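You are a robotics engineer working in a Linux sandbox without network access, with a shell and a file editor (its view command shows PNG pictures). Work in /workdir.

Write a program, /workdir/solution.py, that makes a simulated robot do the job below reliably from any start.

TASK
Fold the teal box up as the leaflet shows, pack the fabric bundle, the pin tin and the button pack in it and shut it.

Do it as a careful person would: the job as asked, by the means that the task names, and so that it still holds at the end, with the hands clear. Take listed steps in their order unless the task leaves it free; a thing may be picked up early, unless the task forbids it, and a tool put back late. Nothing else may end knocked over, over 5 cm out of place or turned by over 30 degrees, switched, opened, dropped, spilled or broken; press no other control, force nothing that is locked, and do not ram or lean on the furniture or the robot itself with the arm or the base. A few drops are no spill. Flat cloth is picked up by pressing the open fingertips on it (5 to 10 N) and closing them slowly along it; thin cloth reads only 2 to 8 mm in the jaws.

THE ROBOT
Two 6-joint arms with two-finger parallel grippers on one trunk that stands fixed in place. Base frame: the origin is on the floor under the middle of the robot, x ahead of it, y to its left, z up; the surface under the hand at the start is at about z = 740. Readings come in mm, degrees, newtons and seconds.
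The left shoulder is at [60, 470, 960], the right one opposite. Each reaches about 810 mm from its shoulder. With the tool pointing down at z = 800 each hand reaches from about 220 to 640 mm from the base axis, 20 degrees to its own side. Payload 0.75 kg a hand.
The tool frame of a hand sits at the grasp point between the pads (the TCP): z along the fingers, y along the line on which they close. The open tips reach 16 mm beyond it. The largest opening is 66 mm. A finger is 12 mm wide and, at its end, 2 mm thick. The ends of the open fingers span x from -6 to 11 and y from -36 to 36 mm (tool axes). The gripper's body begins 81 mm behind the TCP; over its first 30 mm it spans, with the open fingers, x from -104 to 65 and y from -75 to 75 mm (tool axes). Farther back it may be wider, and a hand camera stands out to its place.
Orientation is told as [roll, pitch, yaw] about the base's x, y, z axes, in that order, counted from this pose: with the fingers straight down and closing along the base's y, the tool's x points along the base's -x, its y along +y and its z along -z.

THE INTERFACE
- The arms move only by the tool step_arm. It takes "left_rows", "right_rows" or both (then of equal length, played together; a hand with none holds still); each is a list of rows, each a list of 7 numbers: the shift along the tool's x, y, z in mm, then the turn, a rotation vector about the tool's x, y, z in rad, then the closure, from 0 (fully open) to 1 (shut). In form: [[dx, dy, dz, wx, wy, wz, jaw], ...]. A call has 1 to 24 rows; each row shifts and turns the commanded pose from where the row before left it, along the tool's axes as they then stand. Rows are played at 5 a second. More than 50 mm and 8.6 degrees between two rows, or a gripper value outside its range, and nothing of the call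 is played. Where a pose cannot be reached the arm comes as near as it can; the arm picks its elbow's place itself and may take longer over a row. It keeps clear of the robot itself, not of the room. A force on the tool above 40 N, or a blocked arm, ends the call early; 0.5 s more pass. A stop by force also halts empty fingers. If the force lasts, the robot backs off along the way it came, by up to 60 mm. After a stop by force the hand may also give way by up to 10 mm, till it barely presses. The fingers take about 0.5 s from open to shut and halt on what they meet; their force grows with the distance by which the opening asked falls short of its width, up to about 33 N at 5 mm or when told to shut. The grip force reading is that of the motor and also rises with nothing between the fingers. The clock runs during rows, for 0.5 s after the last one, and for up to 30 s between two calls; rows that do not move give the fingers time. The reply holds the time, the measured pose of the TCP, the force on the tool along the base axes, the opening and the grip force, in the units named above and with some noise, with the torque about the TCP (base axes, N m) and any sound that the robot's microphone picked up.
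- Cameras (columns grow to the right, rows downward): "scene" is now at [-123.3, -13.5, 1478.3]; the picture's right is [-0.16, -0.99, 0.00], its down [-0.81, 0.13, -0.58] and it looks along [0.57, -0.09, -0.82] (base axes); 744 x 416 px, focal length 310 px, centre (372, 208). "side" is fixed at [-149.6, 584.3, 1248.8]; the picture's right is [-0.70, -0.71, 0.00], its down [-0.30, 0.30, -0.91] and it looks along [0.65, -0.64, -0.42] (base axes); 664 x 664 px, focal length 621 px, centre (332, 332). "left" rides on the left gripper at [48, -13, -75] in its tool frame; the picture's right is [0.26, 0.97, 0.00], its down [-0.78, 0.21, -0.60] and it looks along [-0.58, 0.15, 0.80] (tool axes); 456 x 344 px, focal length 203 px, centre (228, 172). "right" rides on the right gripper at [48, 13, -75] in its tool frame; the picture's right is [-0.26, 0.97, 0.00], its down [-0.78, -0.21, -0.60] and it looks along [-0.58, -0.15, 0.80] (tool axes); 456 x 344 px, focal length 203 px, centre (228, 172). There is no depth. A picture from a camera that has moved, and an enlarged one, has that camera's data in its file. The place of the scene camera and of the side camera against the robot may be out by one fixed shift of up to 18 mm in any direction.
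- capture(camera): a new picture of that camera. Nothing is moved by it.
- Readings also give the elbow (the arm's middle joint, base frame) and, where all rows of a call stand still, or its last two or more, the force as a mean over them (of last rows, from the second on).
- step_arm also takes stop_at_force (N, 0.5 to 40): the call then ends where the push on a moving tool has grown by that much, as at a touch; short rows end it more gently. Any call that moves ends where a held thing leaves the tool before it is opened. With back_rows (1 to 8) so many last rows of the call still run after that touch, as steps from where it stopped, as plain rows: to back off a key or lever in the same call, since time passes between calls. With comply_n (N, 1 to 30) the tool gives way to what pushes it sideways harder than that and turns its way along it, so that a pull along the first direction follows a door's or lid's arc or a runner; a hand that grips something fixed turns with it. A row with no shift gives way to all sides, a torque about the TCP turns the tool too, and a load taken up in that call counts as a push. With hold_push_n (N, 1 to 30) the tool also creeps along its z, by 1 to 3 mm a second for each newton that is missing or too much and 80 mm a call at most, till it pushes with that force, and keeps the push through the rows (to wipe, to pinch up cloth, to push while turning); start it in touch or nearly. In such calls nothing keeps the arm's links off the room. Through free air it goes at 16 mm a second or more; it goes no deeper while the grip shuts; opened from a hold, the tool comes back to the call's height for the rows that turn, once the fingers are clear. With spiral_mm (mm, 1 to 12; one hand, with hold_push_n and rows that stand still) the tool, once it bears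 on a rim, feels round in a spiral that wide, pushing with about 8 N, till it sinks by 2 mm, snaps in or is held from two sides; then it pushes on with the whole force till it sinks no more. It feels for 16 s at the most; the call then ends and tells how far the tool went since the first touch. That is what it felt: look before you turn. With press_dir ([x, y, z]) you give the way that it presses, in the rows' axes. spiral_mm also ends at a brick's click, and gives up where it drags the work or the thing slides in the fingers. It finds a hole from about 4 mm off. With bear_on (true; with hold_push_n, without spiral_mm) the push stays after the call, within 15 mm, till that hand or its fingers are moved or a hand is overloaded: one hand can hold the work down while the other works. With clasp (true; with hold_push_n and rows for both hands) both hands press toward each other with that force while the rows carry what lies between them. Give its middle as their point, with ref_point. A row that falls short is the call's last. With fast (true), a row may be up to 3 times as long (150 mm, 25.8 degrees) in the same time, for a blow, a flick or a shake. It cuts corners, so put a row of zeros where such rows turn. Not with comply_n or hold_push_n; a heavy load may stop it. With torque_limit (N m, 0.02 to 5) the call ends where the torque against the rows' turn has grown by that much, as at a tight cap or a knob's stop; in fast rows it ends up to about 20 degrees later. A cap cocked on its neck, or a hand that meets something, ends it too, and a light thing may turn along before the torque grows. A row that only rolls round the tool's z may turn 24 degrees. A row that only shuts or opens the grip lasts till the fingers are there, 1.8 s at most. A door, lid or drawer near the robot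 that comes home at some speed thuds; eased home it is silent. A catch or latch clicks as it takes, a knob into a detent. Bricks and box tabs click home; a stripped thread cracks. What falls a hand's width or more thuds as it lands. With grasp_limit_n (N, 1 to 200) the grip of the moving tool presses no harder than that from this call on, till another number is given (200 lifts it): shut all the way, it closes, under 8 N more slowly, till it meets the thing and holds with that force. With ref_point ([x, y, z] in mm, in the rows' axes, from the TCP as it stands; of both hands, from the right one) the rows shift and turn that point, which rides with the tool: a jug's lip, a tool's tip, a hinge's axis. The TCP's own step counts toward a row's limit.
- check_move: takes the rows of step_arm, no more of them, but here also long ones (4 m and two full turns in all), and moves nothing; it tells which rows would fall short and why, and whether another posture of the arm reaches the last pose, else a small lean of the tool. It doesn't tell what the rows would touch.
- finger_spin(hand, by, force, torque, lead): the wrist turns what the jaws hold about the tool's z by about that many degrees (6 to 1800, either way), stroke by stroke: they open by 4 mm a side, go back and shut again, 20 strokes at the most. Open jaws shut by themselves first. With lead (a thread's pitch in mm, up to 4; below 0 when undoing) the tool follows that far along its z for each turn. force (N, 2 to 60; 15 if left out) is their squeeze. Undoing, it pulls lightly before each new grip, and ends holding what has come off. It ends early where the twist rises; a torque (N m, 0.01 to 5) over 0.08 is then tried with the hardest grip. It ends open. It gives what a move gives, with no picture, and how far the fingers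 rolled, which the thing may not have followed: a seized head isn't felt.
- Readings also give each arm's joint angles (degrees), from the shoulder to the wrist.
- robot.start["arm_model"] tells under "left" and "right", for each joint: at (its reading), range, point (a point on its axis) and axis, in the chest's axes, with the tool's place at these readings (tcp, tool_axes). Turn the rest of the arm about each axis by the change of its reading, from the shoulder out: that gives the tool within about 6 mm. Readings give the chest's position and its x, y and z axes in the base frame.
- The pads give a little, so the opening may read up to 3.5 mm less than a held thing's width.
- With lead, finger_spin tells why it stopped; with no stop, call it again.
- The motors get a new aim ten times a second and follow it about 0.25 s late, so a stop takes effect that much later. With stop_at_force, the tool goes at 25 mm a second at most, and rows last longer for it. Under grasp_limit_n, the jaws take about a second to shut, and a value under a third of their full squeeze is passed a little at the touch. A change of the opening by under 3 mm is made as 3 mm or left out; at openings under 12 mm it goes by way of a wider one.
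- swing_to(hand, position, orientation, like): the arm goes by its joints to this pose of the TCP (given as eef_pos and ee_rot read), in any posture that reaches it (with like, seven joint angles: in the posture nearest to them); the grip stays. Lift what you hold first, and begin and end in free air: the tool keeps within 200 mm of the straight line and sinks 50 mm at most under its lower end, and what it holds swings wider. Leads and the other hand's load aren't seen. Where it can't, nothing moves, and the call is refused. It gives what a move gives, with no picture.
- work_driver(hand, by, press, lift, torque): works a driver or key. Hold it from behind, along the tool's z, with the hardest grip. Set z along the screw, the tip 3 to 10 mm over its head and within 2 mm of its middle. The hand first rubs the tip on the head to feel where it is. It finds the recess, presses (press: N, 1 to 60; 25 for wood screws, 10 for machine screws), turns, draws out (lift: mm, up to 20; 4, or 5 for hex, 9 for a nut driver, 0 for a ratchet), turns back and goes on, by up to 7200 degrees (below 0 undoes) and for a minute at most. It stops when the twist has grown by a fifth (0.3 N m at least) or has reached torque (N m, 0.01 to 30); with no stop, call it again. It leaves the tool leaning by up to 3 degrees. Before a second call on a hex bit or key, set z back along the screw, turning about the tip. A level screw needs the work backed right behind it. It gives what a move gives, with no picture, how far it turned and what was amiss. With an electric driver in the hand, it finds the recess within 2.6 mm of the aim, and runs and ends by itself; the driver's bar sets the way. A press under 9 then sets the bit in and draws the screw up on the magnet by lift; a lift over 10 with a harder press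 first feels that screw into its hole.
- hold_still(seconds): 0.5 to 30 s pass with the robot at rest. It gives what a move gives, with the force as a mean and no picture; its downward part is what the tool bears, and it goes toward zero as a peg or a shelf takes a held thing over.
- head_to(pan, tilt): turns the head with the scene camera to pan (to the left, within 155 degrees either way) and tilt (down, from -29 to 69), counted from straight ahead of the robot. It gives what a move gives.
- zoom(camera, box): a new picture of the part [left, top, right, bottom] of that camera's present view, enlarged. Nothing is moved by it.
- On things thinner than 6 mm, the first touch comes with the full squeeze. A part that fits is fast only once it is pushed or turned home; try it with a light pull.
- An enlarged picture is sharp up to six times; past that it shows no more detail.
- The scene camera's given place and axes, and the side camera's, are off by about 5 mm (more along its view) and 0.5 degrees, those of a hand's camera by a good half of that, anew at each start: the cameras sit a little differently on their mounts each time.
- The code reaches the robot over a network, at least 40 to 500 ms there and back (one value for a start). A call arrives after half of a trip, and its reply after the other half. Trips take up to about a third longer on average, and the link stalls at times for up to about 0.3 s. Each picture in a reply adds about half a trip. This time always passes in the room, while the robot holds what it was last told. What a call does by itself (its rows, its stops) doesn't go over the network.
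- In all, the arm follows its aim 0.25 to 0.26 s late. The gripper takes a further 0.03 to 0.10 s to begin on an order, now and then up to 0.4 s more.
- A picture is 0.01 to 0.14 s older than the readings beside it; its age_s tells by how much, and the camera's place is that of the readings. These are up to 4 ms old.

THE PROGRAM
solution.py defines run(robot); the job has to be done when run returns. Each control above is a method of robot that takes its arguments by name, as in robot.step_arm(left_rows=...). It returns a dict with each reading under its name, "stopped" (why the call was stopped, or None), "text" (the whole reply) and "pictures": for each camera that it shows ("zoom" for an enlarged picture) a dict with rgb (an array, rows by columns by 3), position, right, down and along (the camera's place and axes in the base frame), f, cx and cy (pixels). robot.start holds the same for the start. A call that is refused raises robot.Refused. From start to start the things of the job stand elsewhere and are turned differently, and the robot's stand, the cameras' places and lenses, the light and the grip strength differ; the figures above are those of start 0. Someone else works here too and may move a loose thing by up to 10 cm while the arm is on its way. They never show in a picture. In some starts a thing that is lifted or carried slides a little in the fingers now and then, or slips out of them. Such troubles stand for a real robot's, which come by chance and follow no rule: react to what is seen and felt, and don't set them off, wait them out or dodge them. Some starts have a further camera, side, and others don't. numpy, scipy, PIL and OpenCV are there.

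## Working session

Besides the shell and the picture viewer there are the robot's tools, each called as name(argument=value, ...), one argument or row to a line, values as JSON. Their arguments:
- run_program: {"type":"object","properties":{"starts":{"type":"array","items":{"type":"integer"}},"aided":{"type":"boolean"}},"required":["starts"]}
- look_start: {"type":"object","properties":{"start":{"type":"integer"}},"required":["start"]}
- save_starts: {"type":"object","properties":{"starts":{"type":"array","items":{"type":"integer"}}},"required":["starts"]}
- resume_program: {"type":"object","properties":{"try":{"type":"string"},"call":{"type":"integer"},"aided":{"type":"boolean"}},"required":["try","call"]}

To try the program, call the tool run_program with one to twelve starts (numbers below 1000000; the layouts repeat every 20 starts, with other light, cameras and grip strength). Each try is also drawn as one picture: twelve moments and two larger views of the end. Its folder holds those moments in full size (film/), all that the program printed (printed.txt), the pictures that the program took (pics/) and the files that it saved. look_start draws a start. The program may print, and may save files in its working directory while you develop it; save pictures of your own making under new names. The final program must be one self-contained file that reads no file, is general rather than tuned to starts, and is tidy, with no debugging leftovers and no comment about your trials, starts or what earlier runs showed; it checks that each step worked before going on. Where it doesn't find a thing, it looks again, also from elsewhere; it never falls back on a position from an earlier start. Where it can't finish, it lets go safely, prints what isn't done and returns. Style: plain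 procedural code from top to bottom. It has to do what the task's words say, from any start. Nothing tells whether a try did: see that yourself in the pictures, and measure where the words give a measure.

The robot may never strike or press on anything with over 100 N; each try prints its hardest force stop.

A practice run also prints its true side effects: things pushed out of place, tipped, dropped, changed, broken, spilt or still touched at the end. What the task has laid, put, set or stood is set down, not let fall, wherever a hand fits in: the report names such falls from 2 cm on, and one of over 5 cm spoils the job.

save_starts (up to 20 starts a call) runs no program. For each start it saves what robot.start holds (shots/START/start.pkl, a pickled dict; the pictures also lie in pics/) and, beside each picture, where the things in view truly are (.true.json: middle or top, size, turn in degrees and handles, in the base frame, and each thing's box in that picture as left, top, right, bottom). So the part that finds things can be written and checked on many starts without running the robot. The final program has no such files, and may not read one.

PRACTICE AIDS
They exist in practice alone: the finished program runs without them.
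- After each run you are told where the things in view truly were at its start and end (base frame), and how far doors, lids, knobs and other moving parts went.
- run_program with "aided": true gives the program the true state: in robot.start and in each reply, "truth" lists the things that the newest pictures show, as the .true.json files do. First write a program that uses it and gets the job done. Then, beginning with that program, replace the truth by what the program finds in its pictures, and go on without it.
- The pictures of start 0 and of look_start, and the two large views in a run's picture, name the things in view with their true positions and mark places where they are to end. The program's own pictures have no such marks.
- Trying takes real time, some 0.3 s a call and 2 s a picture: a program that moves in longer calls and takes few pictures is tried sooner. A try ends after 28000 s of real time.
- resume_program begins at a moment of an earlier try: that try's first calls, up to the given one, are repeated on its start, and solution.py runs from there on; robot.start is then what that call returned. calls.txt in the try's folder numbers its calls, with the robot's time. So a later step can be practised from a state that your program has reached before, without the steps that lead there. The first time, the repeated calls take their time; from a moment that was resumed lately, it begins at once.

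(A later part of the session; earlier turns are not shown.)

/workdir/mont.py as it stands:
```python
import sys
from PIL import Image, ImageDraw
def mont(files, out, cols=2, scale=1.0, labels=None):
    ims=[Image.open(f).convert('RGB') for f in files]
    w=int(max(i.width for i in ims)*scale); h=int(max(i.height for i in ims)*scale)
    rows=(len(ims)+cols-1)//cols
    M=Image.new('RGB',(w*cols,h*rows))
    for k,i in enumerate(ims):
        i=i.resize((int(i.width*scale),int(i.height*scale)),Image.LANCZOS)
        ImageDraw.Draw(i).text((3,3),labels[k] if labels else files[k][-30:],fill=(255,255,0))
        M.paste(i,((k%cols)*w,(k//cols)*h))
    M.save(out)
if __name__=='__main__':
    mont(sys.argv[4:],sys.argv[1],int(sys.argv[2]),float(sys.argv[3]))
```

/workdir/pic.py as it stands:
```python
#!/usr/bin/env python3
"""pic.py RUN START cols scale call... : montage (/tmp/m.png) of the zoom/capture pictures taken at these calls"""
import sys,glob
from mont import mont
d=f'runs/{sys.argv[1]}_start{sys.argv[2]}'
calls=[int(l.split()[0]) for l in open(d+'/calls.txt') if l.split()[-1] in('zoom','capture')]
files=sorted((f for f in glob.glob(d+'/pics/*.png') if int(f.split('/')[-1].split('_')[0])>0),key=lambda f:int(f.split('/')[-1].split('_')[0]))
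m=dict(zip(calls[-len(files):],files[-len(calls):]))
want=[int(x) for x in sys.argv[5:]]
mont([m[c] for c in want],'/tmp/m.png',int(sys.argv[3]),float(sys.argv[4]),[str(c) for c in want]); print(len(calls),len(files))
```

View /workdir/runs/064_start44/film.png

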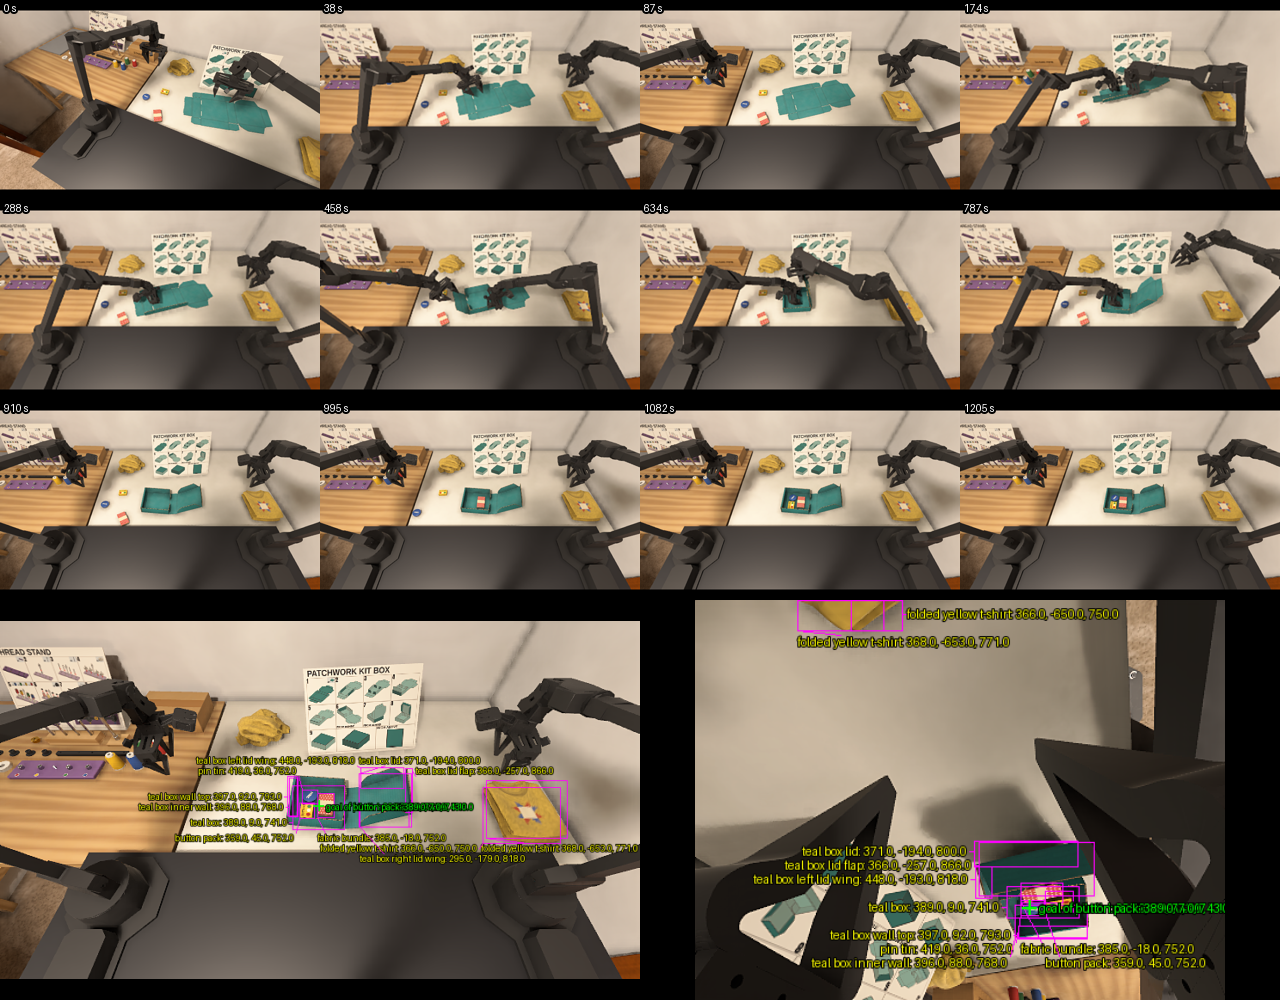

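```bash
cd /workdir && cat runs/064_start40/printed.txt; sed -n '370,$p' runs/064_start40/calls.txt | awk '{printf "%s:%s:%s ", $1,$2,substr($4,1,4)}' | cut -c1-3500; cat dev/base.py
```

```text
Done: find the flat box.
Done: fold up the sides.
Done: fold in the ears.
Done: fold and latch the front wall.
Done: fold the back wall, the wings and the flap.
A step failed and is taken up again: stopped in row 5 (left hand): the held thing left the tool; the commanded pose is now the measured one
A step failed and is taken up again: the pin tin doesn't stay where it was seen
A step failed and is taken up again: the pin tin doesn't stay where it was seen
A step failed and is taken up again: the pin tin doesn't stay where it was seen
A step failed and is taken up again: the pin tin doesn't stay where it was seen
A step failed and is taken up again: the pin tin doesn't stay where it was seen
Stopped, as the pin tin isn't in the box. Not done: pack the three things; shut the lid.
370:828.2:zoom 371:828.5:zoom 372:832.0:capt 373:832.3:zoom 374:832.8:zoom 375:833.2:capt 376:833.5:zoom 377:833.9:capt 378:834.2:zoom 379:835.4:step 380:835.6:capt 381:835.9:zoom 382:836.3:zoom 383:838.5:step 384:838.7:zoom 385:838.9:zoom 386:841.1:capt 387:842.4:step 388:844.1:step 389:845.2:step 390:845.4:capt 391:847.4:step 392:849.5:step 393:855.0:step 394:856.3:step 395:857.4:step 396:858.5:step 397:859.6:step 398:860.7:step 399:862.4:step 400:863.5:step 401:864.7:step 402:865.8:step 403:866.9:step 404:868.7:step 405:870.1:step 406:871.6:step 407:873.3:step 408:877.4:step 409:878.3:step 410:878.5:capt 411:878.9:zoom 412:879.3:zoom 413:880.5:step 414:880.7:capt 415:881.0:zoom 416:884.3:step 417:885.4:step 418:886.5:step 419:887.6:step 420:888.7:step 421:888.9:zoom 422:889.1:zoom 423:891.4:capt 424:893.2:step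 425:894.3:step 426:896.0:step 427:897.1:step 428:898.2:step 429:899.3:step 430:900.4:step 431:900.6:capt 432:902.5:step 433:903.6:step 434:904.7:step 435:905.8:step 436:906.9:step 437:910.0:step 438:915.5:step 439:917.0:step 440:918.1:step 441:919.2:step 442:920.3:step 443:923.6:step 444:925.1:step 445:926.8:step 446:928.3:step 447:930.6:step 448:930.8:zoom 449:931.0:zoom 450:931.4:zoom 451:938.0:step 452:938.2:capt 453:938.5:capt 454:944.3:step 455:945.4:step 456:946.5:step 457:947.6:step 458:948.7:step 459:948.9:zoom 460:949.1:zoom 461:951.7:capt 462:954.7:step 463:954.9:capt 464:955.2:capt 465:960.8:step 466:961.9:step 467:963.1:step 468:964.2:step 469:964.4:zoom 470:964.8:zoom 471:966.6:capt 472:969.2:step 473:969.4:capt 474:969.7:capt 475:975.5:step 476:976.5:step 477:976.8:zoom 478:977.0:zoom 479:979.0:capt 480:982.0:step 481:982.2:capt 482:982.5:capt 483:990.0:step 484:991.1:step 485:992.2:step 486:993.3:step 487:993.7:zoom 488:994.0:zoom 489:995.8:capt 490:1000.4:step 491:1000.6:capt 492:1000.9:capt 493:1006.2:step 494:1007.3:step 495:1008.4:step 496:1009.5:step 497:1009.7:zoom 498:1010.0:zoom 499:1011.8:capt 500:1014.6:step 501:1014.8:capt 502:1015.2:capt 503:1015.5:zoom 504:1015.8:zoom 505:1016.0:zoom 506:1020.2:step 507:1020.4:capt 508:1020.7:capt 509:1026.3:step 510:1027.4:step 511:1027.6:zoom 512:1027.9:zoom 513:1029.6:capt 514:1032.5:step 515:1032.6:capt 516:1032.9:capt 517:1040.3:step 518:1040.5:zoom 519:1040.8:zoom 520:1042.6:capt 521:1047.2:step 522:1047.4:capt 523:1047.7:capt 524:1053.0:step 525:1054.1:step 526:1055.2:step 527:1056.3:step 528:1057.4:step 529:1057.6:zoom 530:1057.9:zoom 531:1059.7:capt 532:1062.5:step 533:1062.7:capt 534:1063.0:capt 535:1068.9:step 536:1069.1:zoom 537:1069.4:zoom 538:1071.1:capt 539:1074.1:step 540:1074.3:capt 541:1074.6:capt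 542:1080.2:step 543:1080.5:zoom 544:1080.8:zoom 545:1082.7:capt 546:1085.7:step 547:1085.9:capt 548:1086.2:capt 549:1086.5:zoom 550:1086.8:zoom 551:1087.1:zoom 552:1091.5:step 553:1091.7:capt 554:1092.0:capt 555:1097.5:step 556:1097.7:zoom 557:1098.0:zoom 558:1100.1:capt 559:1103.2:step 560:1103.3:capt 561:1103.7:capt 562:1109.3:step 563:1109.5:zoom 564:1109.8:zoom 565:1111.6:capt 566:1114.6:step 567:1114.8:capt 568:1115.1:capt 569:1120.4:step 570:1120.5:zoom 571:1120.8:zoom 572:1122.7:capt 573:1125.5:step 574:1125.7:capt 575:1126.0:capt 576:1131.6:step 577:1131.8:zoom 578:1132.0:zoom 579:1133.8:capt 580:1136.9:step 581:1137.1:capt 582:1137.4:capt 583:1142.7:step 584:1142.9:zoom 585:1143.2:zoom 586:1145.1:capt 587:1148.1:step 588:1148.2:capt 589:1148.6:capt 590:1148.8:zoom 591:1149.1:zoom 592:1149.4:zoom 593:1153.5:step 594:1153.7:capt 595:1154.1:capt 596:
import itertools
import re

import numpy as np
import cv2
from scipy import ndimage
from scipy.optimize import least_squares
from scipy.spatial.transform import Rotation

HANDS = ("left", "right")
TABLE = 740.0
DOWN = np.diag([-1.0, 1.0, -1.0])

robot = None
state = {}


class Trouble(Exception):
    pass


# ---------------------------------------------------------------- small geometry

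def turn(v):
    return cv2.Rodrigues(np.asarray(v, float))[0]


def turn_of(R):
    return Rotation.from_matrix(R).as_rotvec()


def rx(a):
    c, s = np.cos(a), np.sin(a)
    return np.array([[1, 0, 0], [0, c, -s], [0, s, c]])


def ry(a):
    c, s = np.cos(a), np.sin(a)
    return np.array([[c, 0, s], [0, 1, 0], [-s, 0, c]])


def rz(a):
    c, s = np.cos(a), np.sin(a)
    return np.array([[c, -s, 0], [s, c, 0], [0, 0, 1]])


def unit(v):
    v = np.asarray(v, float)
    return v / np.linalg.norm(v)


def wrap(a):
    return (a + np.pi) % (2 * np.pi) - np.pi


def sind(a):
    return np.sin(np.radians(a))


def cosd(a):
    return np.cos(np.radians(a))


# ---------------------------------------------------------------- arm model

SHOULDER = {"left": np.array([60.0, 470.0, 960.0]), "right": np.array([60.0, -470.0, 960.0])}
UPPER_ARM = np.array([59.55, 0.0, 300.0])
FOREARM = 300.0
HAND = 199.7
FLANGE = np.array([[0, 0, 1.0], [0, 1, 0], [-1, 0, 0]])
TIP = np.array([3.0, 0.0, 16.0])
OPENING = 66.0
STIFFNESS = np.array([43, 265, 227, 10.4, 37, 10.4])
LIMITS = np.radians([[-175, -104, 2, -175, -105, -175], [175, 70, 178, 175, 126, 175]])


def chain(hand, q):
    """Elbow, wrist, TCP and tool axes for the joint angles q."""
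    upper = rz(q[0]) @ ry(q[1])
    elbow = SHOULDER[hand] + upper @ UPPER_ARM
    fore = upper @ ry(q[2] - np.pi / 2)
    wrist = elbow + FOREARM * fore[:, 0]
    R = fore @ rx(q[3]) @ ry(q[4]) @ rx(q[5]) @ FLANGE
    return elbow, wrist, wrist + HAND * R[:, 2], R


def push_lead(hand, q, push):
    """How far the aim must lead each joint for the fingertips to push with a force and a torque (N, N mm)."""
    elbow, wrist, p, R = chain(hand, q)
    p = p + R @ TIP
    across = rz(q[0])[:, 1]
    fore = unit(wrist - elbow)
    joints = [(SHOULDER[hand], [0, 0, 1]), (SHOULDER[hand], across), (elbow, across), (wrist, fore),
              (wrist, turn(fore * q[3]) @ across), (wrist, R[:, 2])]
    return np.array([(np.cross(p - at, push[:3]) + push[3:]) @ axis for at, axis in joints]) / 1000 / STIFFNESS


def joints_for(hand, p, R, like):
    """Joint angles of a TCP pose, in the wrist posture nearest to `like`; None if out of reach."""
    w = p - HAND * R[:, 2] - SHOULDER[hand]
    out = np.hypot(w[0], w[1])
    d = np.hypot(out, w[2])
    a = np.linalg.norm(UPPER_ARM)
    if d > a + FOREARM - 0.01:
        return None
    q0 = np.arctan2(w[1], w[0])
    rise = np.arctan2(w[2], out)
    q1 = np.pi / 2 - rise - np.arccos((a * a + d * d - FOREARM ** 2) / (2 * a * d)) - np.arctan2(UPPER_ARM[0], UPPER_ARM[2])
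    dip = np.arccos((FOREARM ** 2 + d * d - a * a) / (2 * FOREARM * d)) - rise
    M = (rz(q0) @ ry(dip)).T @ R @ FLANGE.T
    wrist = np.array([np.arctan2(M[1, 0], -M[2, 0]), np.arccos(np.clip(M[0, 0], -1, 1)), np.arctan2(M[0, 1], M[0, 2])])
    both = [like[3:] + wrap(w - like[3:]) for w in (wrist, wrist * [1, -1, 1] + [np.pi, 0, np.pi])]
    return np.r_[q0, q1, dip - q1 + np.pi / 2, min(both, key=lambda w: np.abs(w - like[3:]).sum())]


def read_pose(hand, reply):
    R = Rotation.from_euler("xyz", reply[hand + "_ee_rot"], degrees=True).as_matrix() @ DOWN
    return np.array(reply[hand + "_eef_pos"], float), R


def read_joints(hand, reply):
    mirror = [-1, 1, 1, 1, 1, 1] if hand == "left" else [1, 1, 1, 1, 1, 1]
    told = np.radians(np.array(reply[hand + "_joint angles"])[[0, 1, 3, 4, 5, 6]]) * mirror
    if hand == "left":
        told[[3, 5]] *= -1
    q = joints_for(hand, *read_pose(hand, reply), told)
    return told if q is None or abs(told[4]) < 0.1 else q


def tip_pose(hand, q):
    """Where the point between the fingertips truly is at the read joint angles q."""
    arm = state[hand]
    _, _, p, R = chain(hand, q + arm["offset"])
    return p + arm["shift"] + R @ TIP, R


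def tip_joints(hand, p, R, like):
    arm = state[hand]
    q = joints_for(hand, p - arm["shift"] - R @ TIP, R, like + arm["offset"])
    return None if q is None else q - arm["offset"]


def tip(hand):
    return tip_pose(hand, state[hand]["q"])


def joint_load(hand, q):
    """Share of its usual gravity load that each joint bears; friction grows with it."""
    elbow, wrist, p, _ = chain(hand, q)
    out = np.array([np.cos(q[0]), np.sin(q[0]), 0])
    e, w, g = ((x - SHOULDER[hand]) @ out for x in (elbow, wrist, (wrist + p) / 2))
    shoulder = (0.85 * e + 0.45 * w + 0.9 * g) / 815
    bend = (0.45 * (w - e) + 0.9 * (g - e)) / 365
    return np.array([1, 0.25 + 0.75 * shoulder, 0.25 + 0.75 * bend, 1, 1, 1])


# ---------------------------------------------------------------- moving

def begin(the_robot):
    global robot
    robot = the_robot
    state.update(reply=robot.start, fold={}, loose=CREASES, clicks=0, holder=None, force_stops=0, carrying=False, items={}, tried=[], set_down=set())
    for hand in HANDS:
        q = read_joints(hand, robot.start)
        state[hand] = dict(q=q, goal=q, aim=read_pose(hand, robot.start), gap=OPENING, push=np.zeros(6), way=np.zeros(6), trim=np.zeros(6),
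                           lag=np.radians([[0.18, 0.8, 0.55, 0.0, 0.48, 0.3], [-0.18, -1.3, -0.85, -0.5, -0.48, 0.0]]),
                           offset=np.zeros(6), shift=np.zeros(3), mount=np.zeros(6))


def note(reply):
    state["reply"] = reply
    state["clicks"] += reply.get("heard", "").count("click")
    for hand in HANDS:
        state[hand]["q"] = read_joints(hand, reply)


def joint_lead(hand, q, way):
    """How far the aim must lead each joint to overcome its friction."""
    lag = state[hand]["lag"]
    return (lag.mean(0) + way * (lag[0] - lag[1]) / 2) * joint_load(hand, q)


def row_to(hand, q, gap, push):
    """The row that takes the aim to where the joints come to stand at q."""
    arm = state[hand]
    way = np.clip(arm["way"] + (q - arm["goal"]) / np.radians([0.1, 0.15, 0.25, 0.3, 0.3, 0.3]), -1, 1)
    arm["trim"] = arm["trim"] * np.clip(1 - np.abs(way - arm["way"]), 0, 1) * np.exp(-np.abs(q - arm["goal"]) / 0.2)
    arm.update(way=way, goal=q, gap=gap, push=push)
    _, _, p, R = chain(hand, q + joint_lead(hand, q, way) + push_lead(hand, q, push) + arm["trim"])
    p0, R0 = arm["aim"]
    arm["aim"] = (p, R)
    return np.r_[R0.T @ (p - p0), turn_of(R0.T @ R), np.clip(1 - gap / OPENING, 0, 1)]


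def split_row(row, n):
    step = turn(row[3:6] / n)
    rows, shift = [], row[:3] / n
    for _ in range(n):
        rows.append([float(x) for x in np.r_[shift, row[3:6] / n, row[6]]])
        shift = step.T @ shift
    return rows


def take_up(hand):
    """After a call that ended early: goes on from where the hand stands."""
    state[hand].update(goal=state[hand]["q"], aim=read_pose(hand, state["reply"]), way=np.zeros(6), trim=np.zeros(6), push=np.zeros(6))


def play(tracks, **options):
    """Plays lists of (joint angles, finger gap, push), of equal length for both hands; returns why it ended early."""
    rows, owner = {hand: [] for hand in tracks}, []
    for index, points in enumerate(zip(*tracks.values())):
        long = [row_to(hand, *point) for hand, point in zip(tracks, points)]
        n = max(1 + int(max(np.linalg.norm(r[:3]) / 49, np.linalg.norm(r[3:6]) / 0.148)) for r in long)
        owner += [index] * n
        for hand, row in zip(tracks, long):
            rows[hand] += split_row(row, n)
    for k in range(0, len(owner), 24):
        note(robot.step_arm(**{hand + "_rows": rows[hand][k:k + 24] for hand in rows}, **options))
        short = [key + str(value) for key, value in state["reply"].items() if "out of reach" in key]
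        stopped = state["reply"]["stopped"] or (short[0] if short else None)
        if stopped:
            held = {hand: [(state[hand]["goal"], state[hand]["gap"], state[hand]["push"])] * (owner[-1] + 1) for hand in HANDS}
            for hand in HANDS:
                take_up(hand)
            row = re.search(r"row (\d+)", stopped)
            if "left the tool" in stopped and not state["carrying"]:
                rest = owner[min(k + int(row.group(1)), len(owner) - 1)] if row else owner[-1]
                return play({hand: tracks.get(hand, held[hand])[rest:] for hand in HANDS}, **options)
            return stopped
    return None


def goal(hand):
    return (*tip_pose(hand, state[hand]["goal"]), state[hand]["gap"], state[hand]["push"])


def lay_out(paths, speed, swivel):
    """Joint tracks along straight lines through the stations (tip point, tool axes, finger gap)."""
    last = {hand: goal(hand) for hand in paths}
    q = {hand: state[hand]["goal"] for hand in paths}
    tracks = {hand: [] for hand in paths}
    for k in range(max(map(len, paths.values()))):
        ends = {hand: path[min(k, len(path) - 1)] for hand, path in paths.items()}
        ends = {hand: (*end[:3], np.concatenate([*end[3:], np.zeros(6)])[:6]) for hand, end in ends.items()}
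        twist = {hand: turn_of(last[hand][1].T @ ends[hand][1]) for hand in paths}
        n = max(1 + int(max(np.linalg.norm(ends[h][0] - last[h][0]) / speed, np.linalg.norm(twist[h]) / np.radians(swivel),
                            np.linalg.norm((ends[h][3] - last[h][3])[:3]) / 4)) for h in paths)
        for hand in paths:
            (p0, R0, g0, f0), (p1, _, g1, f1) = last[hand], ends[hand]
            for s in np.arange(1, n + 1) / n:
                q[hand] = tip_joints(hand, p0 + s * (p1 - p0), R0 @ turn(s * twist[hand]), q[hand])
                if q[hand] is None or (q[hand] < LIMITS[0]).any() or (q[hand] > LIMITS[1]).any():
                    raise Trouble(f"the {hand} hand can't reach {np.round(p1)}")
                tracks[hand].append((q[hand], g0 + s * (g1 - g0), f0 + s * (f1 - f0)))
        last = ends
    return tracks


def learn_friction(hand):
    arm = state[hand]
    aim = joints_for(hand, *arm["aim"], arm["q"])
    if aim is None:
        return
    seen = (aim - arm["q"]) / joint_load(hand, arm["q"])
    for j in range(6):
        if abs(arm["way"][j]) == 1:
            side = int(arm["way"][j] < 0)
            arm["lag"][side, j] += 0.3 * np.clip(seen[j] - arm["lag"][side, j], -0.012, 0.012)


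def settle(hands, within=1.0, tries=4):
    """Corrects the aim in free air until the fingertips stand where they should."""
    for _ in range(tries):
        tracks = {}
        for hand in hands:
            arm = state[hand]
            if np.linalg.norm(tip(hand)[0] - goal(hand)[0]) <= within:
                continue
            miss = arm["goal"] - arm["q"]
            acts = np.abs(miss) > np.radians([0.04, 0.04, 0.06, 0.12, 0.12, 0.5])
            same = miss * arm["way"] > 0
            before = joint_lead(hand, arm["goal"], arm["way"])
            arm["way"] = np.where(acts, np.sign(miss), arm["way"])
            change = joint_lead(hand, arm["goal"], arm["way"]) - before
            arm["trim"] = np.where(acts, np.where(same, arm["trim"] + miss - change, -0.12 * change), arm["trim"])
            tracks[hand] = [(arm["goal"], arm["gap"], arm["push"])] * 2
        if not tracks:
            return
        play(tracks)


def posture(hand, p, R):
    """The usual joint angles for a pose of the fingertips; None if there are none."""
    q = tip_joints(hand, p, R, np.radians([0, 0, 0, 0, 60, 0]))
    if q is not None and q[4] < 0 and abs(q[3]) > np.pi / 3:
        q = tip_joints(hand, p, R, q * [1, 1, 1, 1, -1, 1] + [0, 0, 0, np.pi, 0, np.pi])
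    if q is not None:
        q = wrap(q)
    return None if q is None or (q < LIMITS[0]).any() or (q > LIMITS[1]).any() else q


def lay_out_by_joints(paths, speed):
    """Joint tracks that go from station to station with all joints turning evenly."""
    last = {hand: (state[hand]["goal"], state[hand]["gap"]) for hand in paths}
    tracks = {hand: [] for hand in paths}
    for k in range(max(map(len, paths.values()))):
        ends = {}
        for hand, path in paths.items():
            p, R, gap = path[min(k, len(path) - 1)][:3]
            ends[hand] = (posture(hand, p, R), gap)
            if ends[hand][0] is None:
                raise Trouble(f"the {hand} hand can't reach {np.round(p)}")
        n = max(1 + int(max(np.linalg.norm(tip_pose(h, ends[h][0])[0] - tip_pose(h, last[h][0])[0]) / speed,
                            np.abs(ends[h][0] - last[h][0]).max() / 0.14)) for h in paths)
        for hand in paths:
            (q0, g0), (q1, g1) = last[hand], ends[hand]
            tracks[hand] += [(q0 + s * (q1 - q0), g0 + s * (g1 - g0), np.zeros(6)) for s in np.arange(1, n + 1) / n]
        last = ends
    return tracks


def move(speed=35, swivel=7, within=None, swing=False, **paths):
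    """Takes the named hands through their stations, by `speed` mm and `swivel` degrees a row; other names go to step_arm."""
    options = {k: paths.pop(k) for k in list(paths) if k not in HANDS}
    paths = {hand: path if isinstance(path, list) else [path] for hand, path in paths.items()}
    tracks = lay_out_by_joints(paths, speed) if swing else lay_out(paths, speed, swivel)
    if within:
        for track in tracks.values():
            track.append(track[-1])
    stopped = play(tracks, **options)
    if stopped:
        raise Trouble(stopped)
    if within:
        for hand in paths:
            learn_friction(hand)
        settle(list(paths), within)


def axes(along, across):
    """Tool axes with the fingers along `along` and closing as nearly as can be along `across`."""
    z = unit(along)
    y = unit(np.asarray(across, float) - z * (z @ across))
    return np.array([np.cross(y, z), y, z]).T


def leaning(hand, p, lean, roll=0):
    """Tool axes at p whose top leans toward the hand's own shoulder, rolled about the fingers."""
    heading = np.arctan2(*(p - SHOULDER[hand])[1::-1])
    return rz(heading) @ ry(np.radians(-lean)) @ DOWN @ rz(np.radians(roll))


def wrist_reach(hand, p, R):
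    return np.linalg.norm(p - (HAND + TIP[2]) * R[:, 2] - SHOULDER[hand])


def felt_force(hand):
    """The force at the fingertips that explains best why the joints fall short of their goal."""
    arm = state[hand]
    leads = np.array([push_lead(hand, arm["goal"], f) for f in np.eye(6)[:3]]).T
    return np.r_[np.linalg.lstsq(leads, arm["goal"] - arm["q"], rcond=None)[0], 0, 0, 0]
```

```bash
cd /workdir && python3 pic.py 064 40 4 0.8 411 421 423 431 448 449 452 453 461 471 479 489
```

```text
254 254
```

View /tmp/m.png

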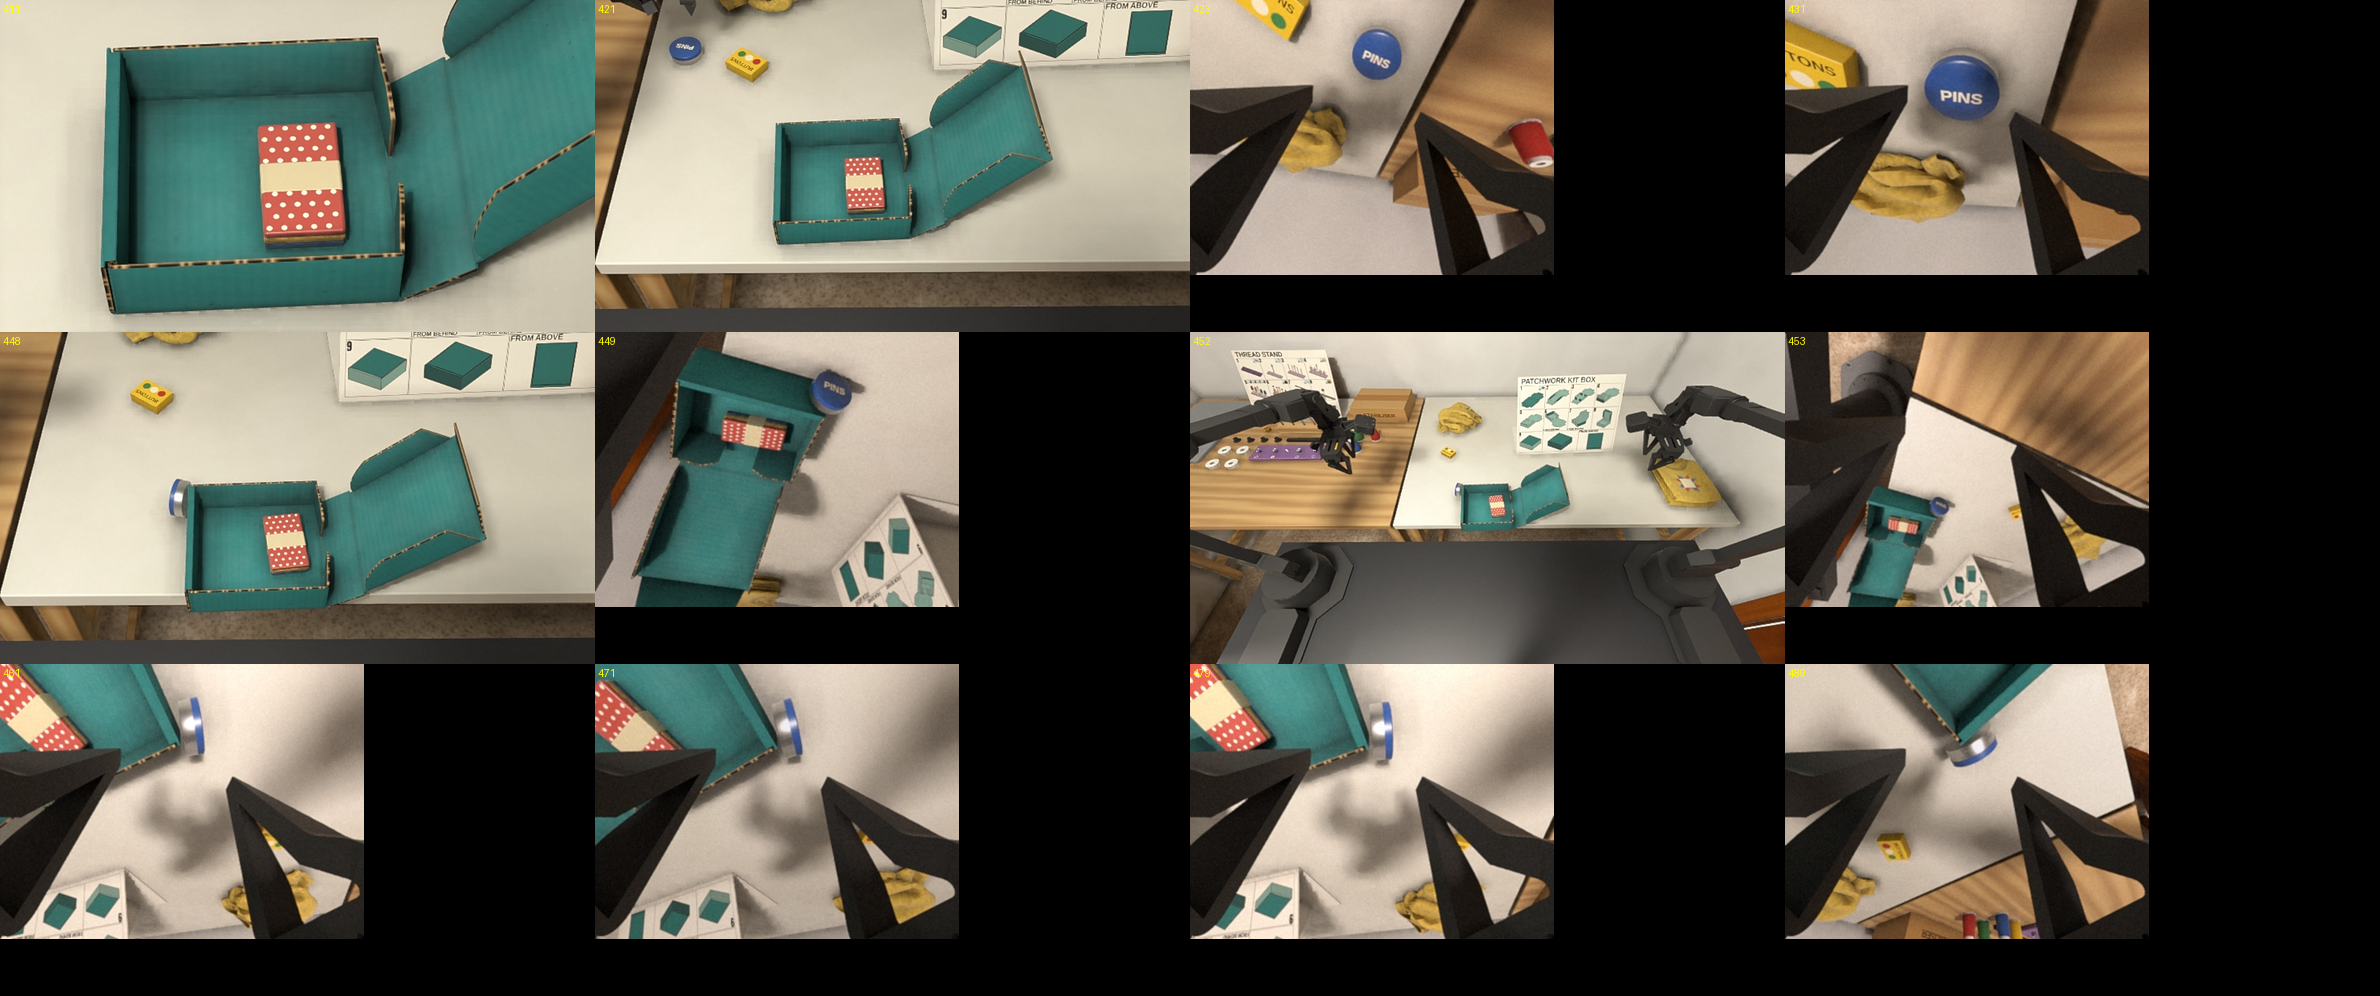

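```bash
cd /workdir && cat dev/dbg.py | head -90; ls runs | tail -40 | tr '\n' ' '; sed -n 1,30p runs/060_start37/log.txt | cut -c1-200
```

```text
import pickle, time
np.set_printoptions(precision=1, suppress=True, linewidth=200)
TRUE={}; NC=[0]; DATA=[]; VERBOSE=[True]
NAMES={'right side':'near side','left side':'far side','right front ear':'near front ear','left front ear':'far front ear','right back ear':'near back ear','left back ear':'far back ear',
 'front wall':'front','wall top':'top','inner wall':'inner','back wall':'back','lid':'lid','lid flap':'flap','right lid wing':'near wing','left lid wing':'far wing'}
SHORT={'near side':'RS','far side':'LS','near front ear':'RFE','far front ear':'LFE','near back ear':'RBE','far back ear':'LBE','front':'FW','top':'WT','inner':'IW','back':'BW','lid':'L','flap':'LF','near wing':'RW','far wing':'LW'}
class Counting:
    def __init__(s,r): s.r=r; s.start=r.start; s.Refused=r.Refused
    def __getattr__(s,k):
        f=getattr(s.r,k)
        def g(**kw):
            o=f(**kw); NC[0]+=1
            if k=='step_arm': TRUE.clear()
            if 'truth' in o and o.get('pictures'):
                TRUE.update({t['name']:t for t in o['truth']})
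            if o.get('stopped'): log('  stopped:',o['stopped'][:90])
            if o.get('heard'): log('  heard:',o['heard'])
            return o
        return g
def log(*a):
    open('log.txt','a').write(f'[{NC[0]}] '+' '.join(map(str,a))+'\n')
def true_fold(): return {NAMES[n[9:]]:t['now'] for n,t in TRUE.items() if n[9:] in NAMES and 'now' in t}
def truth_line():
    t=TRUE.get('teal box'); f=true_fold()
    if state.get('packing') and not at_rest('left'): return str([(n[:3],[int(x) for x in TRUE[n]['centre']],TRUE[n]['tilt']) for n in ITEMS if n in TRUE])+f" tip {tip('left')[0].round()}"
    return (f"box {[int(x) for x in t['centre']]} y{t['yaw']:.0f} t{t['tilt']} " if t else '')+' '.join(f"{SHORT[n]}={f[n]:.0f}" for n in SHORT if n in f and abs(f[n])>1.5)
def hands_line():
    c,B=state['box']; o=[]
    for h in HANDS:
        p,R=tip(h); g=goal(h)
        if not at_rest(h): o.append(f"{h[0]} p={(B.T@(p-c)).round().astype(int)} e={(B.T@(p-g[0])).round().astype(int)} F={(B.T@np.array(state['reply'][h+'_wrist_force'])).round().astype(int)} w={state['reply'][h+'_width']}")
    return ' | '.join(o)
def debug(tag):
    if not VERBOSE[0]: return
    take('scene',*((tip('left')[0],180) if state.get('packing') else (on_box(0,-70,40),105) if folded('inner')<90 or folded('front')<80 else (on_box(0,80,70),180)))
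    log(' ',tag+':',truth_line(),'|',hands_line())
def checkpoint():
    pickle.dump({k:v for k,v in state.items() if k not in('outline',) and not k.startswith('_')},open(f'ck{NC[0]}.pkl','wb'))
def seen(pictures,place,found,free,share):
    import sys
    tag=sys._getframe(2).f_code.co_name; t=TRUE.get('teal box'); f=true_fold()
    err=np.r_[place[:2]-t['centre'][:2],np.degrees(wrap(place[2]-np.radians(t['yaw'])))] if t else None
    log(f"{tag}: at {place[:2].round().astype(int)} y{np.degrees(place[2])%360:.0f} err {err} t{t and t['tilt']} ag {share:.2f} "+' '.join(f"{SHORT[n]}={found[n]:.0f}/{f.get(n,np.nan):.0f}" for n in free)+' ; '+' '.join(f"{SHORT[n]}={f[n]:.0f}" for n in f if n not in free and abs(f[n]-found.get(n,0))>4))
    pickle.dump(dict(tag=tag,pics=[{k:p[k] for k in('rgb','at','axes','f','cx','cy')} for p in pictures],prior=(box_place(),dict(state['fold'])),place=place,found=found,free=free,truth=dict(TRUE),true_fold=f),open(f'loc{NC[0]}.pkl','wb'))
    if share>0.86:
        state.update(box=blank_frame(place),fold=found); checkpoint()
def guarded(f):
    import traceback
    try: f()
    except Exception as e:
        fr=[x for x in traceback.extract_tb(e.__traceback__) if x.name not in('move','guarded','repeat_until','<lambda>')]
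        print('FAILED',NC[0],repr(e)[:150],[f'{x.name}:{x.lineno}' for x in fr[-3:]]); log('FAILED',repr(e))
        try: debug('failed')
        except Exception: pass
    print('end',NC[0],truth_line())
def spotted(camera,name,fits):
    t=TRUE.get(name)
    log(f"  {camera} {name}: "+' '.join(f"{s:.2f} {p[:2].round().astype(int)} {np.degrees(p[2])%180:.0f}" for s,p in fits[:2]), t and f"true {[int(x) for x in t['centre']]} {t['yaw']%180:.0f} t{t['tilt']}")
058_start23 058_start25 058_start28 058_start30 058_start32 058_start33 058_start34 058_start35 058_start36 058_start37 058_start39 059_start22 059_start23 059_start25 059_start30 059_start33 059_start37 060_start22 060_start23 060_start25 060_start28 060_start30 060_start32 060_start33 060_start34 060_start36 060_start37 061_start37 062_start37 063_start37 064_start40 064_start41 064_start44 064_start46 064_start47 064_start49 064_start51 064_start55 064_start57 064_start58 [75] calibrate: at [400 -29] y197 err [-1.5  0.7  0.7] t0 ag 0.98  ; 
[87]   tipped: box [403, -29, 742] y-163 t0 RS=11 | l p=[-93  -3   7] e=[-3 -3  2] F=[-7 -1 26] w=7.5 | r p=[ 39  20 139] e=[-23  20   3] F=[10  8  0] w=50.2
[95] tip_up: at [401 -28] y197 err [-2.   0.2 -0.1] t0 ag 0.98 RS=9/nan LS=-1/nan ; 
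[107]   tipped: box [418, -24, 789] y-163 t36 RS=40 LS=36 FW=3 BW=11 | l p=[-89  -5   7] e=[ 1 -5  2] F=[-13   6  27] w=8.5 | r p=[ 35  16 135] e=[-20  16   1] F=[12  7 -2] w=51.0
[115] tip_up: at [402 -28] y198 err [-1.1  0.2 -0.3] t0 ag 0.98 RS=22/nan LS=8/nan ; 
[126]   side: box [403, -29, 741] y-163 t0 RS=23 LS=134 | l p=[-41 -19  35] e=[-3  2 12] F=[ 2 -8  9] w=30.2 | r p=[52 -4  6] e=[2 1 1] F=[ 2 -2 23] w=5.2
[134] fold_side: at [401 -30] y198 err [-1.1  0.2  0.7] t0 ag 0.97 RS=24/nan LS=79/nan ; 
[145]   side: box [403, -31, 741] y-163 t0 RS=141 LS=80 RFE=-12 RBE=-12 | l p=[-33 -32   7] e=[ 2 -2  2] F=[-4  6 18] w=6.0 | r p=[40  7 28] e=[ 3 -4  6] F=[18  8 13] w=31.8
[153] fold_side: at [400 -29] y198 err [-1.6  0.2 -0.3] t0 ag 0.96 RS=83/nan LS=80/nan ; RBE=-6
[179] fold_ears: at [400 -28] y198 err [-1.1  0.7  0.7] t0 ag 0.95 RS=73/nan LS=76/nan RFE=-5/nan RBE=83/83 LFE=-2/-1 LBE=84/nan ; 
[204] fold_ears: at [399 -29] y198 err [-1.6 -0.3  0.5] t0 ag 0.95 RS=76/nan LS=71/nan RFE=85/nan RBE=83/83 LFE=84/84 LBE=84/nan ; 
[219] hold_tray: at [402   6] y195 err [-1.5  0.5 -0. ] t0 ag 0.96 RS=87/87 ; 
[224]   lifted: box [401, 8, 757] y-165 t5 RS=88 LS=71 RFE=85 LFE=84 RBE=83 LBE=84 BW=2 | l p=[  25 -180   34] e=[0 1 0] F=[-2  2  4] w=64.2 | r p=[83 30 43] e=[ 0 -1  1] F=[-9 -7 -6] w=2.0
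[227]   lowered: box [404, 3, 741] y-165 t0 RS=88 LS=71 RFE=85 LFE=84 RBE=83 LBE=84 FW=5 WT=2 IW=2 | l p=[  25 -157   26] e=[ 0 -2 -2] F=[ 4 -6  4] w=64.2 | r p=[83 33 27] e=[ 0  2 -1] F=[-2 -6 23] w=
[229]   front up: box [404, 2, 741] y-165 t0 RS=88 LS=71 RFE=89 LFE=86 RBE=83 LBE=84 FW=81 WT=7 IW=6 | l p=[ 26 -65 108] e=[ 1 -1 -1] F=[  3 -10   4] w=64.5 | r p=[83 34 27] e=[ 0  3 -1] F=[-2 -6 24] 
[235] raise_front: at [403   2] y195 err [-0.7  0.5 -0. ] t0 ag 0.95 FW=42/44 WT=3/1 IW=3/1 RS=88/88 LS=72/71 ; 
[239] hold_tray: at [401   4] y195 err [0.  0.5 0.4] t0 ag 0.95 RS=87/88 ; 
[243]   wall up: box [401, 3, 741] y-164 t0 RS=90 LS=71 RFE=90 LFE=90 RBE=83 LBE=84 FW=90 WT=4 IW=3 | l p=[-74 -84  56] e=[ 4  3 -2] F=[ 12 -12   2] w=64.2 | r p=[83 32 27] e=[ 0  3 -1] F=[ 4  0 22] w
[245]   side in: box [402, 3, 742] y-165 t0 RS=90 LS=92 RFE=90 LFE=90 RBE=83 LBE=84 FW=90 WT=7 IW=5 | l p=[-51 -81  61] e=[1 5 4] F=[-15   7  -4] w=65.0 | r p=[83 32 27] e=[ 0  3 -1] F=[ 6  2 23] w=2.
[247]   top over: box [404, 0, 741] y-166 t0 RS=90 LS=92 RFE=97 LFE=97 RBE=83 LBE=84 FW=91 WT=66 IW=6 | l p=[-55 -61  47] e=[-3 -7  2] F=[  9 -25  16] w=66.0 | r p=[81 34 26] e=[-1  5 -2] F=[ 6  3 22]
[248] roll_over: at [402   0] y195 err [-1.5  0.   0.8] t0 ag 0.96 WT=63/66 IW=10/6 ; LFE=97 RFE=97
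[250]   rolled: box [404, -1, 741] y-166 t0 RS=88 LS=88 RFE=89 LFE=89 RBE=83 LBE=84 FW=87 WT=83 IW=8 | l p=[-43 -84  51] e=[0 4 5] F=[-7 10 -1] w=56.8 | r p=[83 30 26] e=[ 0  5 -2] F=[ 1  1 19] w=2.2
[252]   floor: box [403, -1, 741] y-165 t0 RS=90 LS=90 RFE=90 LFE=90 RBE=83 LBE=84 FW=89 WT=96 IW=58 | l p=[-42 -72   4] e=[ 2  0 -2] F=[  8 -15   6] w=33.2 | r p=[83 30 26] e=[ 0  6 -2] F=[-4 -2 22] 
[255]   squeezed 18: box [404, -1, 742] y-166 t1 RS=90 LS=88 RFE=90 LFE=90 RBE=83 LBE=84 FW=90 WT=70 IW=110 | l p=[-43 -82   6] e=[1 1 0] F=[-8 18 -5] w=8.8 | r p=[83 30 26] e=[ 0  6 -2] F=[-6 -4 22] 
[262] press_tabs_home: at [406   2] y195 err [-0.9  0.  -0.2] t1 ag 0.96 FW=92/90 WT=76/72 IW=103/109 RS=89/90 LS=88/88 ; 
[268]   heard: click, click
[270]   press 22: box [408, 2, 743] y-165 t1 RS=90 LS=89 RFE=90 LFE=90 RBE=83 LBE=84 FW=90 WT=89 IW=92 | l p=[-42 -84   6] e=[-2 -1  0] F=[-2  2 -5] w=9.0 | r p=[ 61 -82  57] e=[-1  0  3] F=[5 5 7] w=
[278] press_tabs_home: at [407   3] y195 err [-1.1  1.   0.2] t0 ag 0.96 FW=91/89 WT=83/88 IW=99/92 RS=89/nan LS=91/nan ; 
[293]   tilted: box [403, 20, 768] y-178 t18 RS=90 LS=89 RFE=90 LFE=90 RBE=83 LBE=84 FW=90 WT=88 IW=93 BW=-2 | l p=[ -1 -88  16] e=[-1  0  1] F=[-10   9  -6] w=8.5
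[297]   down: box [403, 17, 745] y-178 t2 RS=90 LS=89 RFE=90 LFE=90 FW=90 WT=88 IW=93 L=14 LF=2 | l p=[ -1 -87  15] e=[-1 -3  1] F=[  6 -10  14] w=8.5 | r p=[ -1 292  74] e=[-1 -3  1] F=[-7  0 -8] w=5
```

```bash
cd /workdir && cat dev/f1.py dev/f2.py dev/g7.py mk.py sumlog.py; grep -n "def off_spot" -A8 dev/look.py; grep -n "def take" -A32 dev/look.py; grep -n "def rest_station" -A8 dev/look.py; grep -n "def drag_blank" -A40 dev/look.py
```

```text
def job():
    calibrate()
    raise_sides()
    tuck_ears()
    close_front()
    prepare_lid()
    state['packing']=1; pack(); state['packing']=0
    close_box()
def run(r):
    begin(Counting(r)); guarded(job)
VERBOSE[0]=False
def job():
    calibrate()
    raise_sides()
    tuck_ears()
    close_front()
    prepare_lid()
    state['packing']=1; pack(); state['packing']=0
    close_box()
def run(r):
    begin(Counting(r)); guarded(job)
def job():
    for side in SIDES:
        repeat_until(lambda: folded(wing_of(side)) > 85, lambda: close_wing(side), f"the {wing_of(side)} doesn't stay folded", 2)
def run(r):
    resume(r); guarded(job); print(''.join(re.sub(r' (RS|LS|RBE|LBE|FW|WT|IW)=[\d/]+|l p=[^|]*\| ','',l)[:170].strip()+'\n' for l in open('log.txt')))
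#!/usr/bin/env python3
"""mk.py exp.py [run call] : builds solution.py from dev parts; with run+call embeds that checkpoint (resume(r) restores it)"""
import sys,base64,glob,pickle,os,zlib
parts=[p for p in ('base','look','track','fold','pack') if os.path.exists(f'dev/{p}.py')]
s=''.join(open(f'dev/{p}.py').read() for p in parts)+open('dev/dbg.py').read()
if len(sys.argv)>2:
    f=glob.glob(f'runs/{sys.argv[2]}*/ck{sys.argv[3]}.pkl')[0]; st=pickle.load(open(f,'rb'))
    for k,v in list(st.items()):
        if k.endswith(' view'): st[k]=dict(v,rgb=v['rgb']*0)
    st.pop('dcam',None)
    import numpy as np
    for h in('left','right'): st[h]['push']=np.r_[st[h]['push'],0,0,0][:6]
    s+=f'''
CK={base64.b64encode(zlib.compress(pickle.dumps(st)))!r}
def resume(r):
    global robot
    import base64,zlib
    robot=Counting(r); NC[0]={sys.argv[3]}; state.update(pickle.loads(zlib.decompress(base64.b64decode(CK)))); state['outline']=outline_map()
'''
    print(f)
open('solution.py','w').write(s+open(sys.argv[1]).read())
import sys,re,glob,itertools
for f in sorted(glob.glob(f'runs/{sys.argv[1]}_start*/log.txt')):
    L=open(f).read().split('\n'); tags=[]
    for l in L:
        m=re.match(r'\[(\d+)\] +([^:]*):?(.*)',l)
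        if not m: continue
        t=m[2]
        if t.startswith('MISHAP') or t.startswith('FAILED'): tags.append(f'!!{m[1]} '+l[l.index(t):][:70]+'!!')
        elif t=='stopped': tags.append('(left tool)' if 'left the tool' in l else '(STOP)')
        elif t=='heard': tags.append('<'+m[3].strip()[:30]+'>')
        elif t in('tipped','side','fold_ears','front up','top over','hooked','back up','swept','flap','cradled','pressed','set','repeat_until') or t.startswith(('squeezed','press ','gripped')): tags.append(t.split(' a')[0])
    ag=[float(x) for x in re.findall(r' ag (\S+)',' '.join(L))]
    print(f.split('/')[1],f'minag {min(ag or [0]):.2f}',' '.join(k+(f'*{n}' if (n:=len(list(g)))>1 else '') for k,g in itertools.groupby(tags)))
233:def off_spot(place):
234-    return max(np.linalg.norm((place - SPOT)[:2]), 200 * abs(wrap(place[2] - SPOT[2])))
235-
236-
237-def drag_blank(place):
238-    """Presses on the blank with both hands and slides it toward the spot where it is folded."""
239-    origin, B = blank_frame(place)
240-    flat = max(state["fold"].values(), default=0) < 30
241-    spots = [np.array([x, y, CARD]) for y in (-140, -100, -60, -20) for x in (0, -40, 40) if flat or (x, y) == (0, -20)]
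43:def take(name, around=None, radius=None):
44-    """A picture with its calibrated camera; enlarged to the ball of `radius` about `around` if given."""
45-    if around is None:
46-        picture = robot.capture(camera=name)["pictures"][name]
47-        state[name + " view"] = dict(picture, q=state[name]["q"] if name in HANDS else None)
48-    else:
49-        whole = dict(state[name + " view"])
50-        whole["at"], whole["axes"] = camera_pose(name, whole, whole.get("q"))
51-        if name in HANDS:
52-            (p0, R0), (p1, R1) = tip_pose(name, whole["q"]), tip(name)
53-            whole["at"], whole["axes"] = p1 + R1 @ R0.T @ (whole["at"] - p0), R1 @ R0.T @ whole["axes"]
54-        height, width = whole["rgb"].shape[:2]
55-        half = min(max(radius * whole["f"] / np.linalg.norm(around - whole["at"]), height / 12), height / 2)
56-        half = np.array([half * width / height, half])
57-        middle = np.clip(project(whole, around), half, [width, height] - half)
58-        picture = robot.zoom(camera=name, box=[int(x) for x in np.r_[middle - half, middle + half]])["pictures"]["zoom"]
59-    picture = dict(picture, name=name)
60-    picture["at"], picture["axes"] = camera_pose(name, picture)
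61-    return picture
62-
63-
64-def project(picture, points):
65-    local = (np.asarray(points, float) - picture["at"]) @ picture["axes"]
66-    return local[..., :2] / local[..., 2:] * picture["f"] + [picture["cx"], picture["cy"]]
67-
68-
69-def sight_lines(picture, pixels):
70-    flat = (np.asarray(pixels, float) - [picture["cx"], picture["cy"]]) / picture["f"]
71-    return np.concatenate([flat, np.ones_like(flat[..., :1])], -1)
72-
73-
74-def on_level(picture, pixels, z):
75-    lines = sight_lines(picture, pixels) @ picture["axes"].T
190:def rest_station(hand):
191-    """A pose beside the box from which the hand's camera sees it."""
192-    side = 1 if hand == "left" else -1
193-    return np.array([370.0, 400.0 if side > 0 else -470.0, 960.0]), rz(np.radians(-80 * side)) @ DOWN, OPENING
194-
195-
196-def look_for_blank():
197-    for _ in range(3):
198-        place = find_blank(take("scene"))
237:def drag_blank(place):
238-    """Presses on the blank with both hands and slides it toward the spot where it is folded."""
239-    origin, B = blank_frame(place)
240-    flat = max(state["fold"].values(), default=0) < 30
241-    spots = [np.array([x, y, CARD]) for y in (-140, -100, -60, -20) for x in (0, -40, 40) if flat or (x, y) == (0, -20)]
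242-    spots = [s for s in spots if (origin + B @ s)[0] > 300 and np.linalg.norm((origin + B @ s - SHOULDER["left"])[:2]) < 705]
243-    points = {"left": spots[0], "right": [-20, 220, CARD]} if spots else {"right": [0, 70, CARD]}
244-    step = np.r_[(SPOT - place)[:2], wrap(SPOT[2] - place[2]) if spots else 0]
245-
246-    def at(hand, share):
247-        origin, B = blank_frame(place + share * step)
248-        return origin + B @ points[hand]
249-
250-    def tool(hand, share):
251-        p = at(hand, share)
252-        lean = next((a for a in range(10, 36, 5) if wrist_reach(hand, p, leaning(hand, p, a)) < 560), 35)
253-        return leaning(hand, p, lean)
254-
255-    move(**{hand: (at(hand, 0) + [0, 0, 60 if flat else 100], tool(hand, 0), 8) for hand in points}, swing=True, within=4)
256-    move(**{hand: (at(hand, 0) - [0, 0, 9], tool(hand, 0), 8) for hand in points}, speed=10)
257-    high = {hand: [0, 0, tip(hand)[0][2] - TABLE - CARD] for hand in points}
258-    push = np.array([0, 0, -4.0])
259-    move(**{hand: [(at(hand, s) + high[hand], tool(hand, s), 8, push) for s in np.linspace(0, 1, 4)] for hand in points}, speed=10)
260-    for _ in range(2):
261-        move(**{hand: (*goal(hand)[:3], goal(hand)[3] + np.clip(felt_force(hand), -2, 2) * [1, 1, 0, 0, 0, 0]) for hand in points})
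262-    move(**{hand: [(tip(hand)[0] + [0, 0, z], tool(hand, 1), 8) for z in (10, 90)] for hand in points}, speed=20)
263-    move(**{hand: rest_station(hand) for hand in HANDS}, speed=45, swing=True)
264-
265-
266-def bring_to_spot(within):
267-    for _ in range(4):
268-        place, picture, seen = look_for_blank()
269-        if off_spot(place) < within:
270-            return place, picture, seen
271-        drag_blank(place)
272-    raise Trouble("the flat box can't be slid to where both hands reach it")
273-
274-
275-def calibrate():
276-    """Finds the blank and, with it as the target, the true geometry of both arms and the cameras."""
277-    state["outline"] = outline_map()
```

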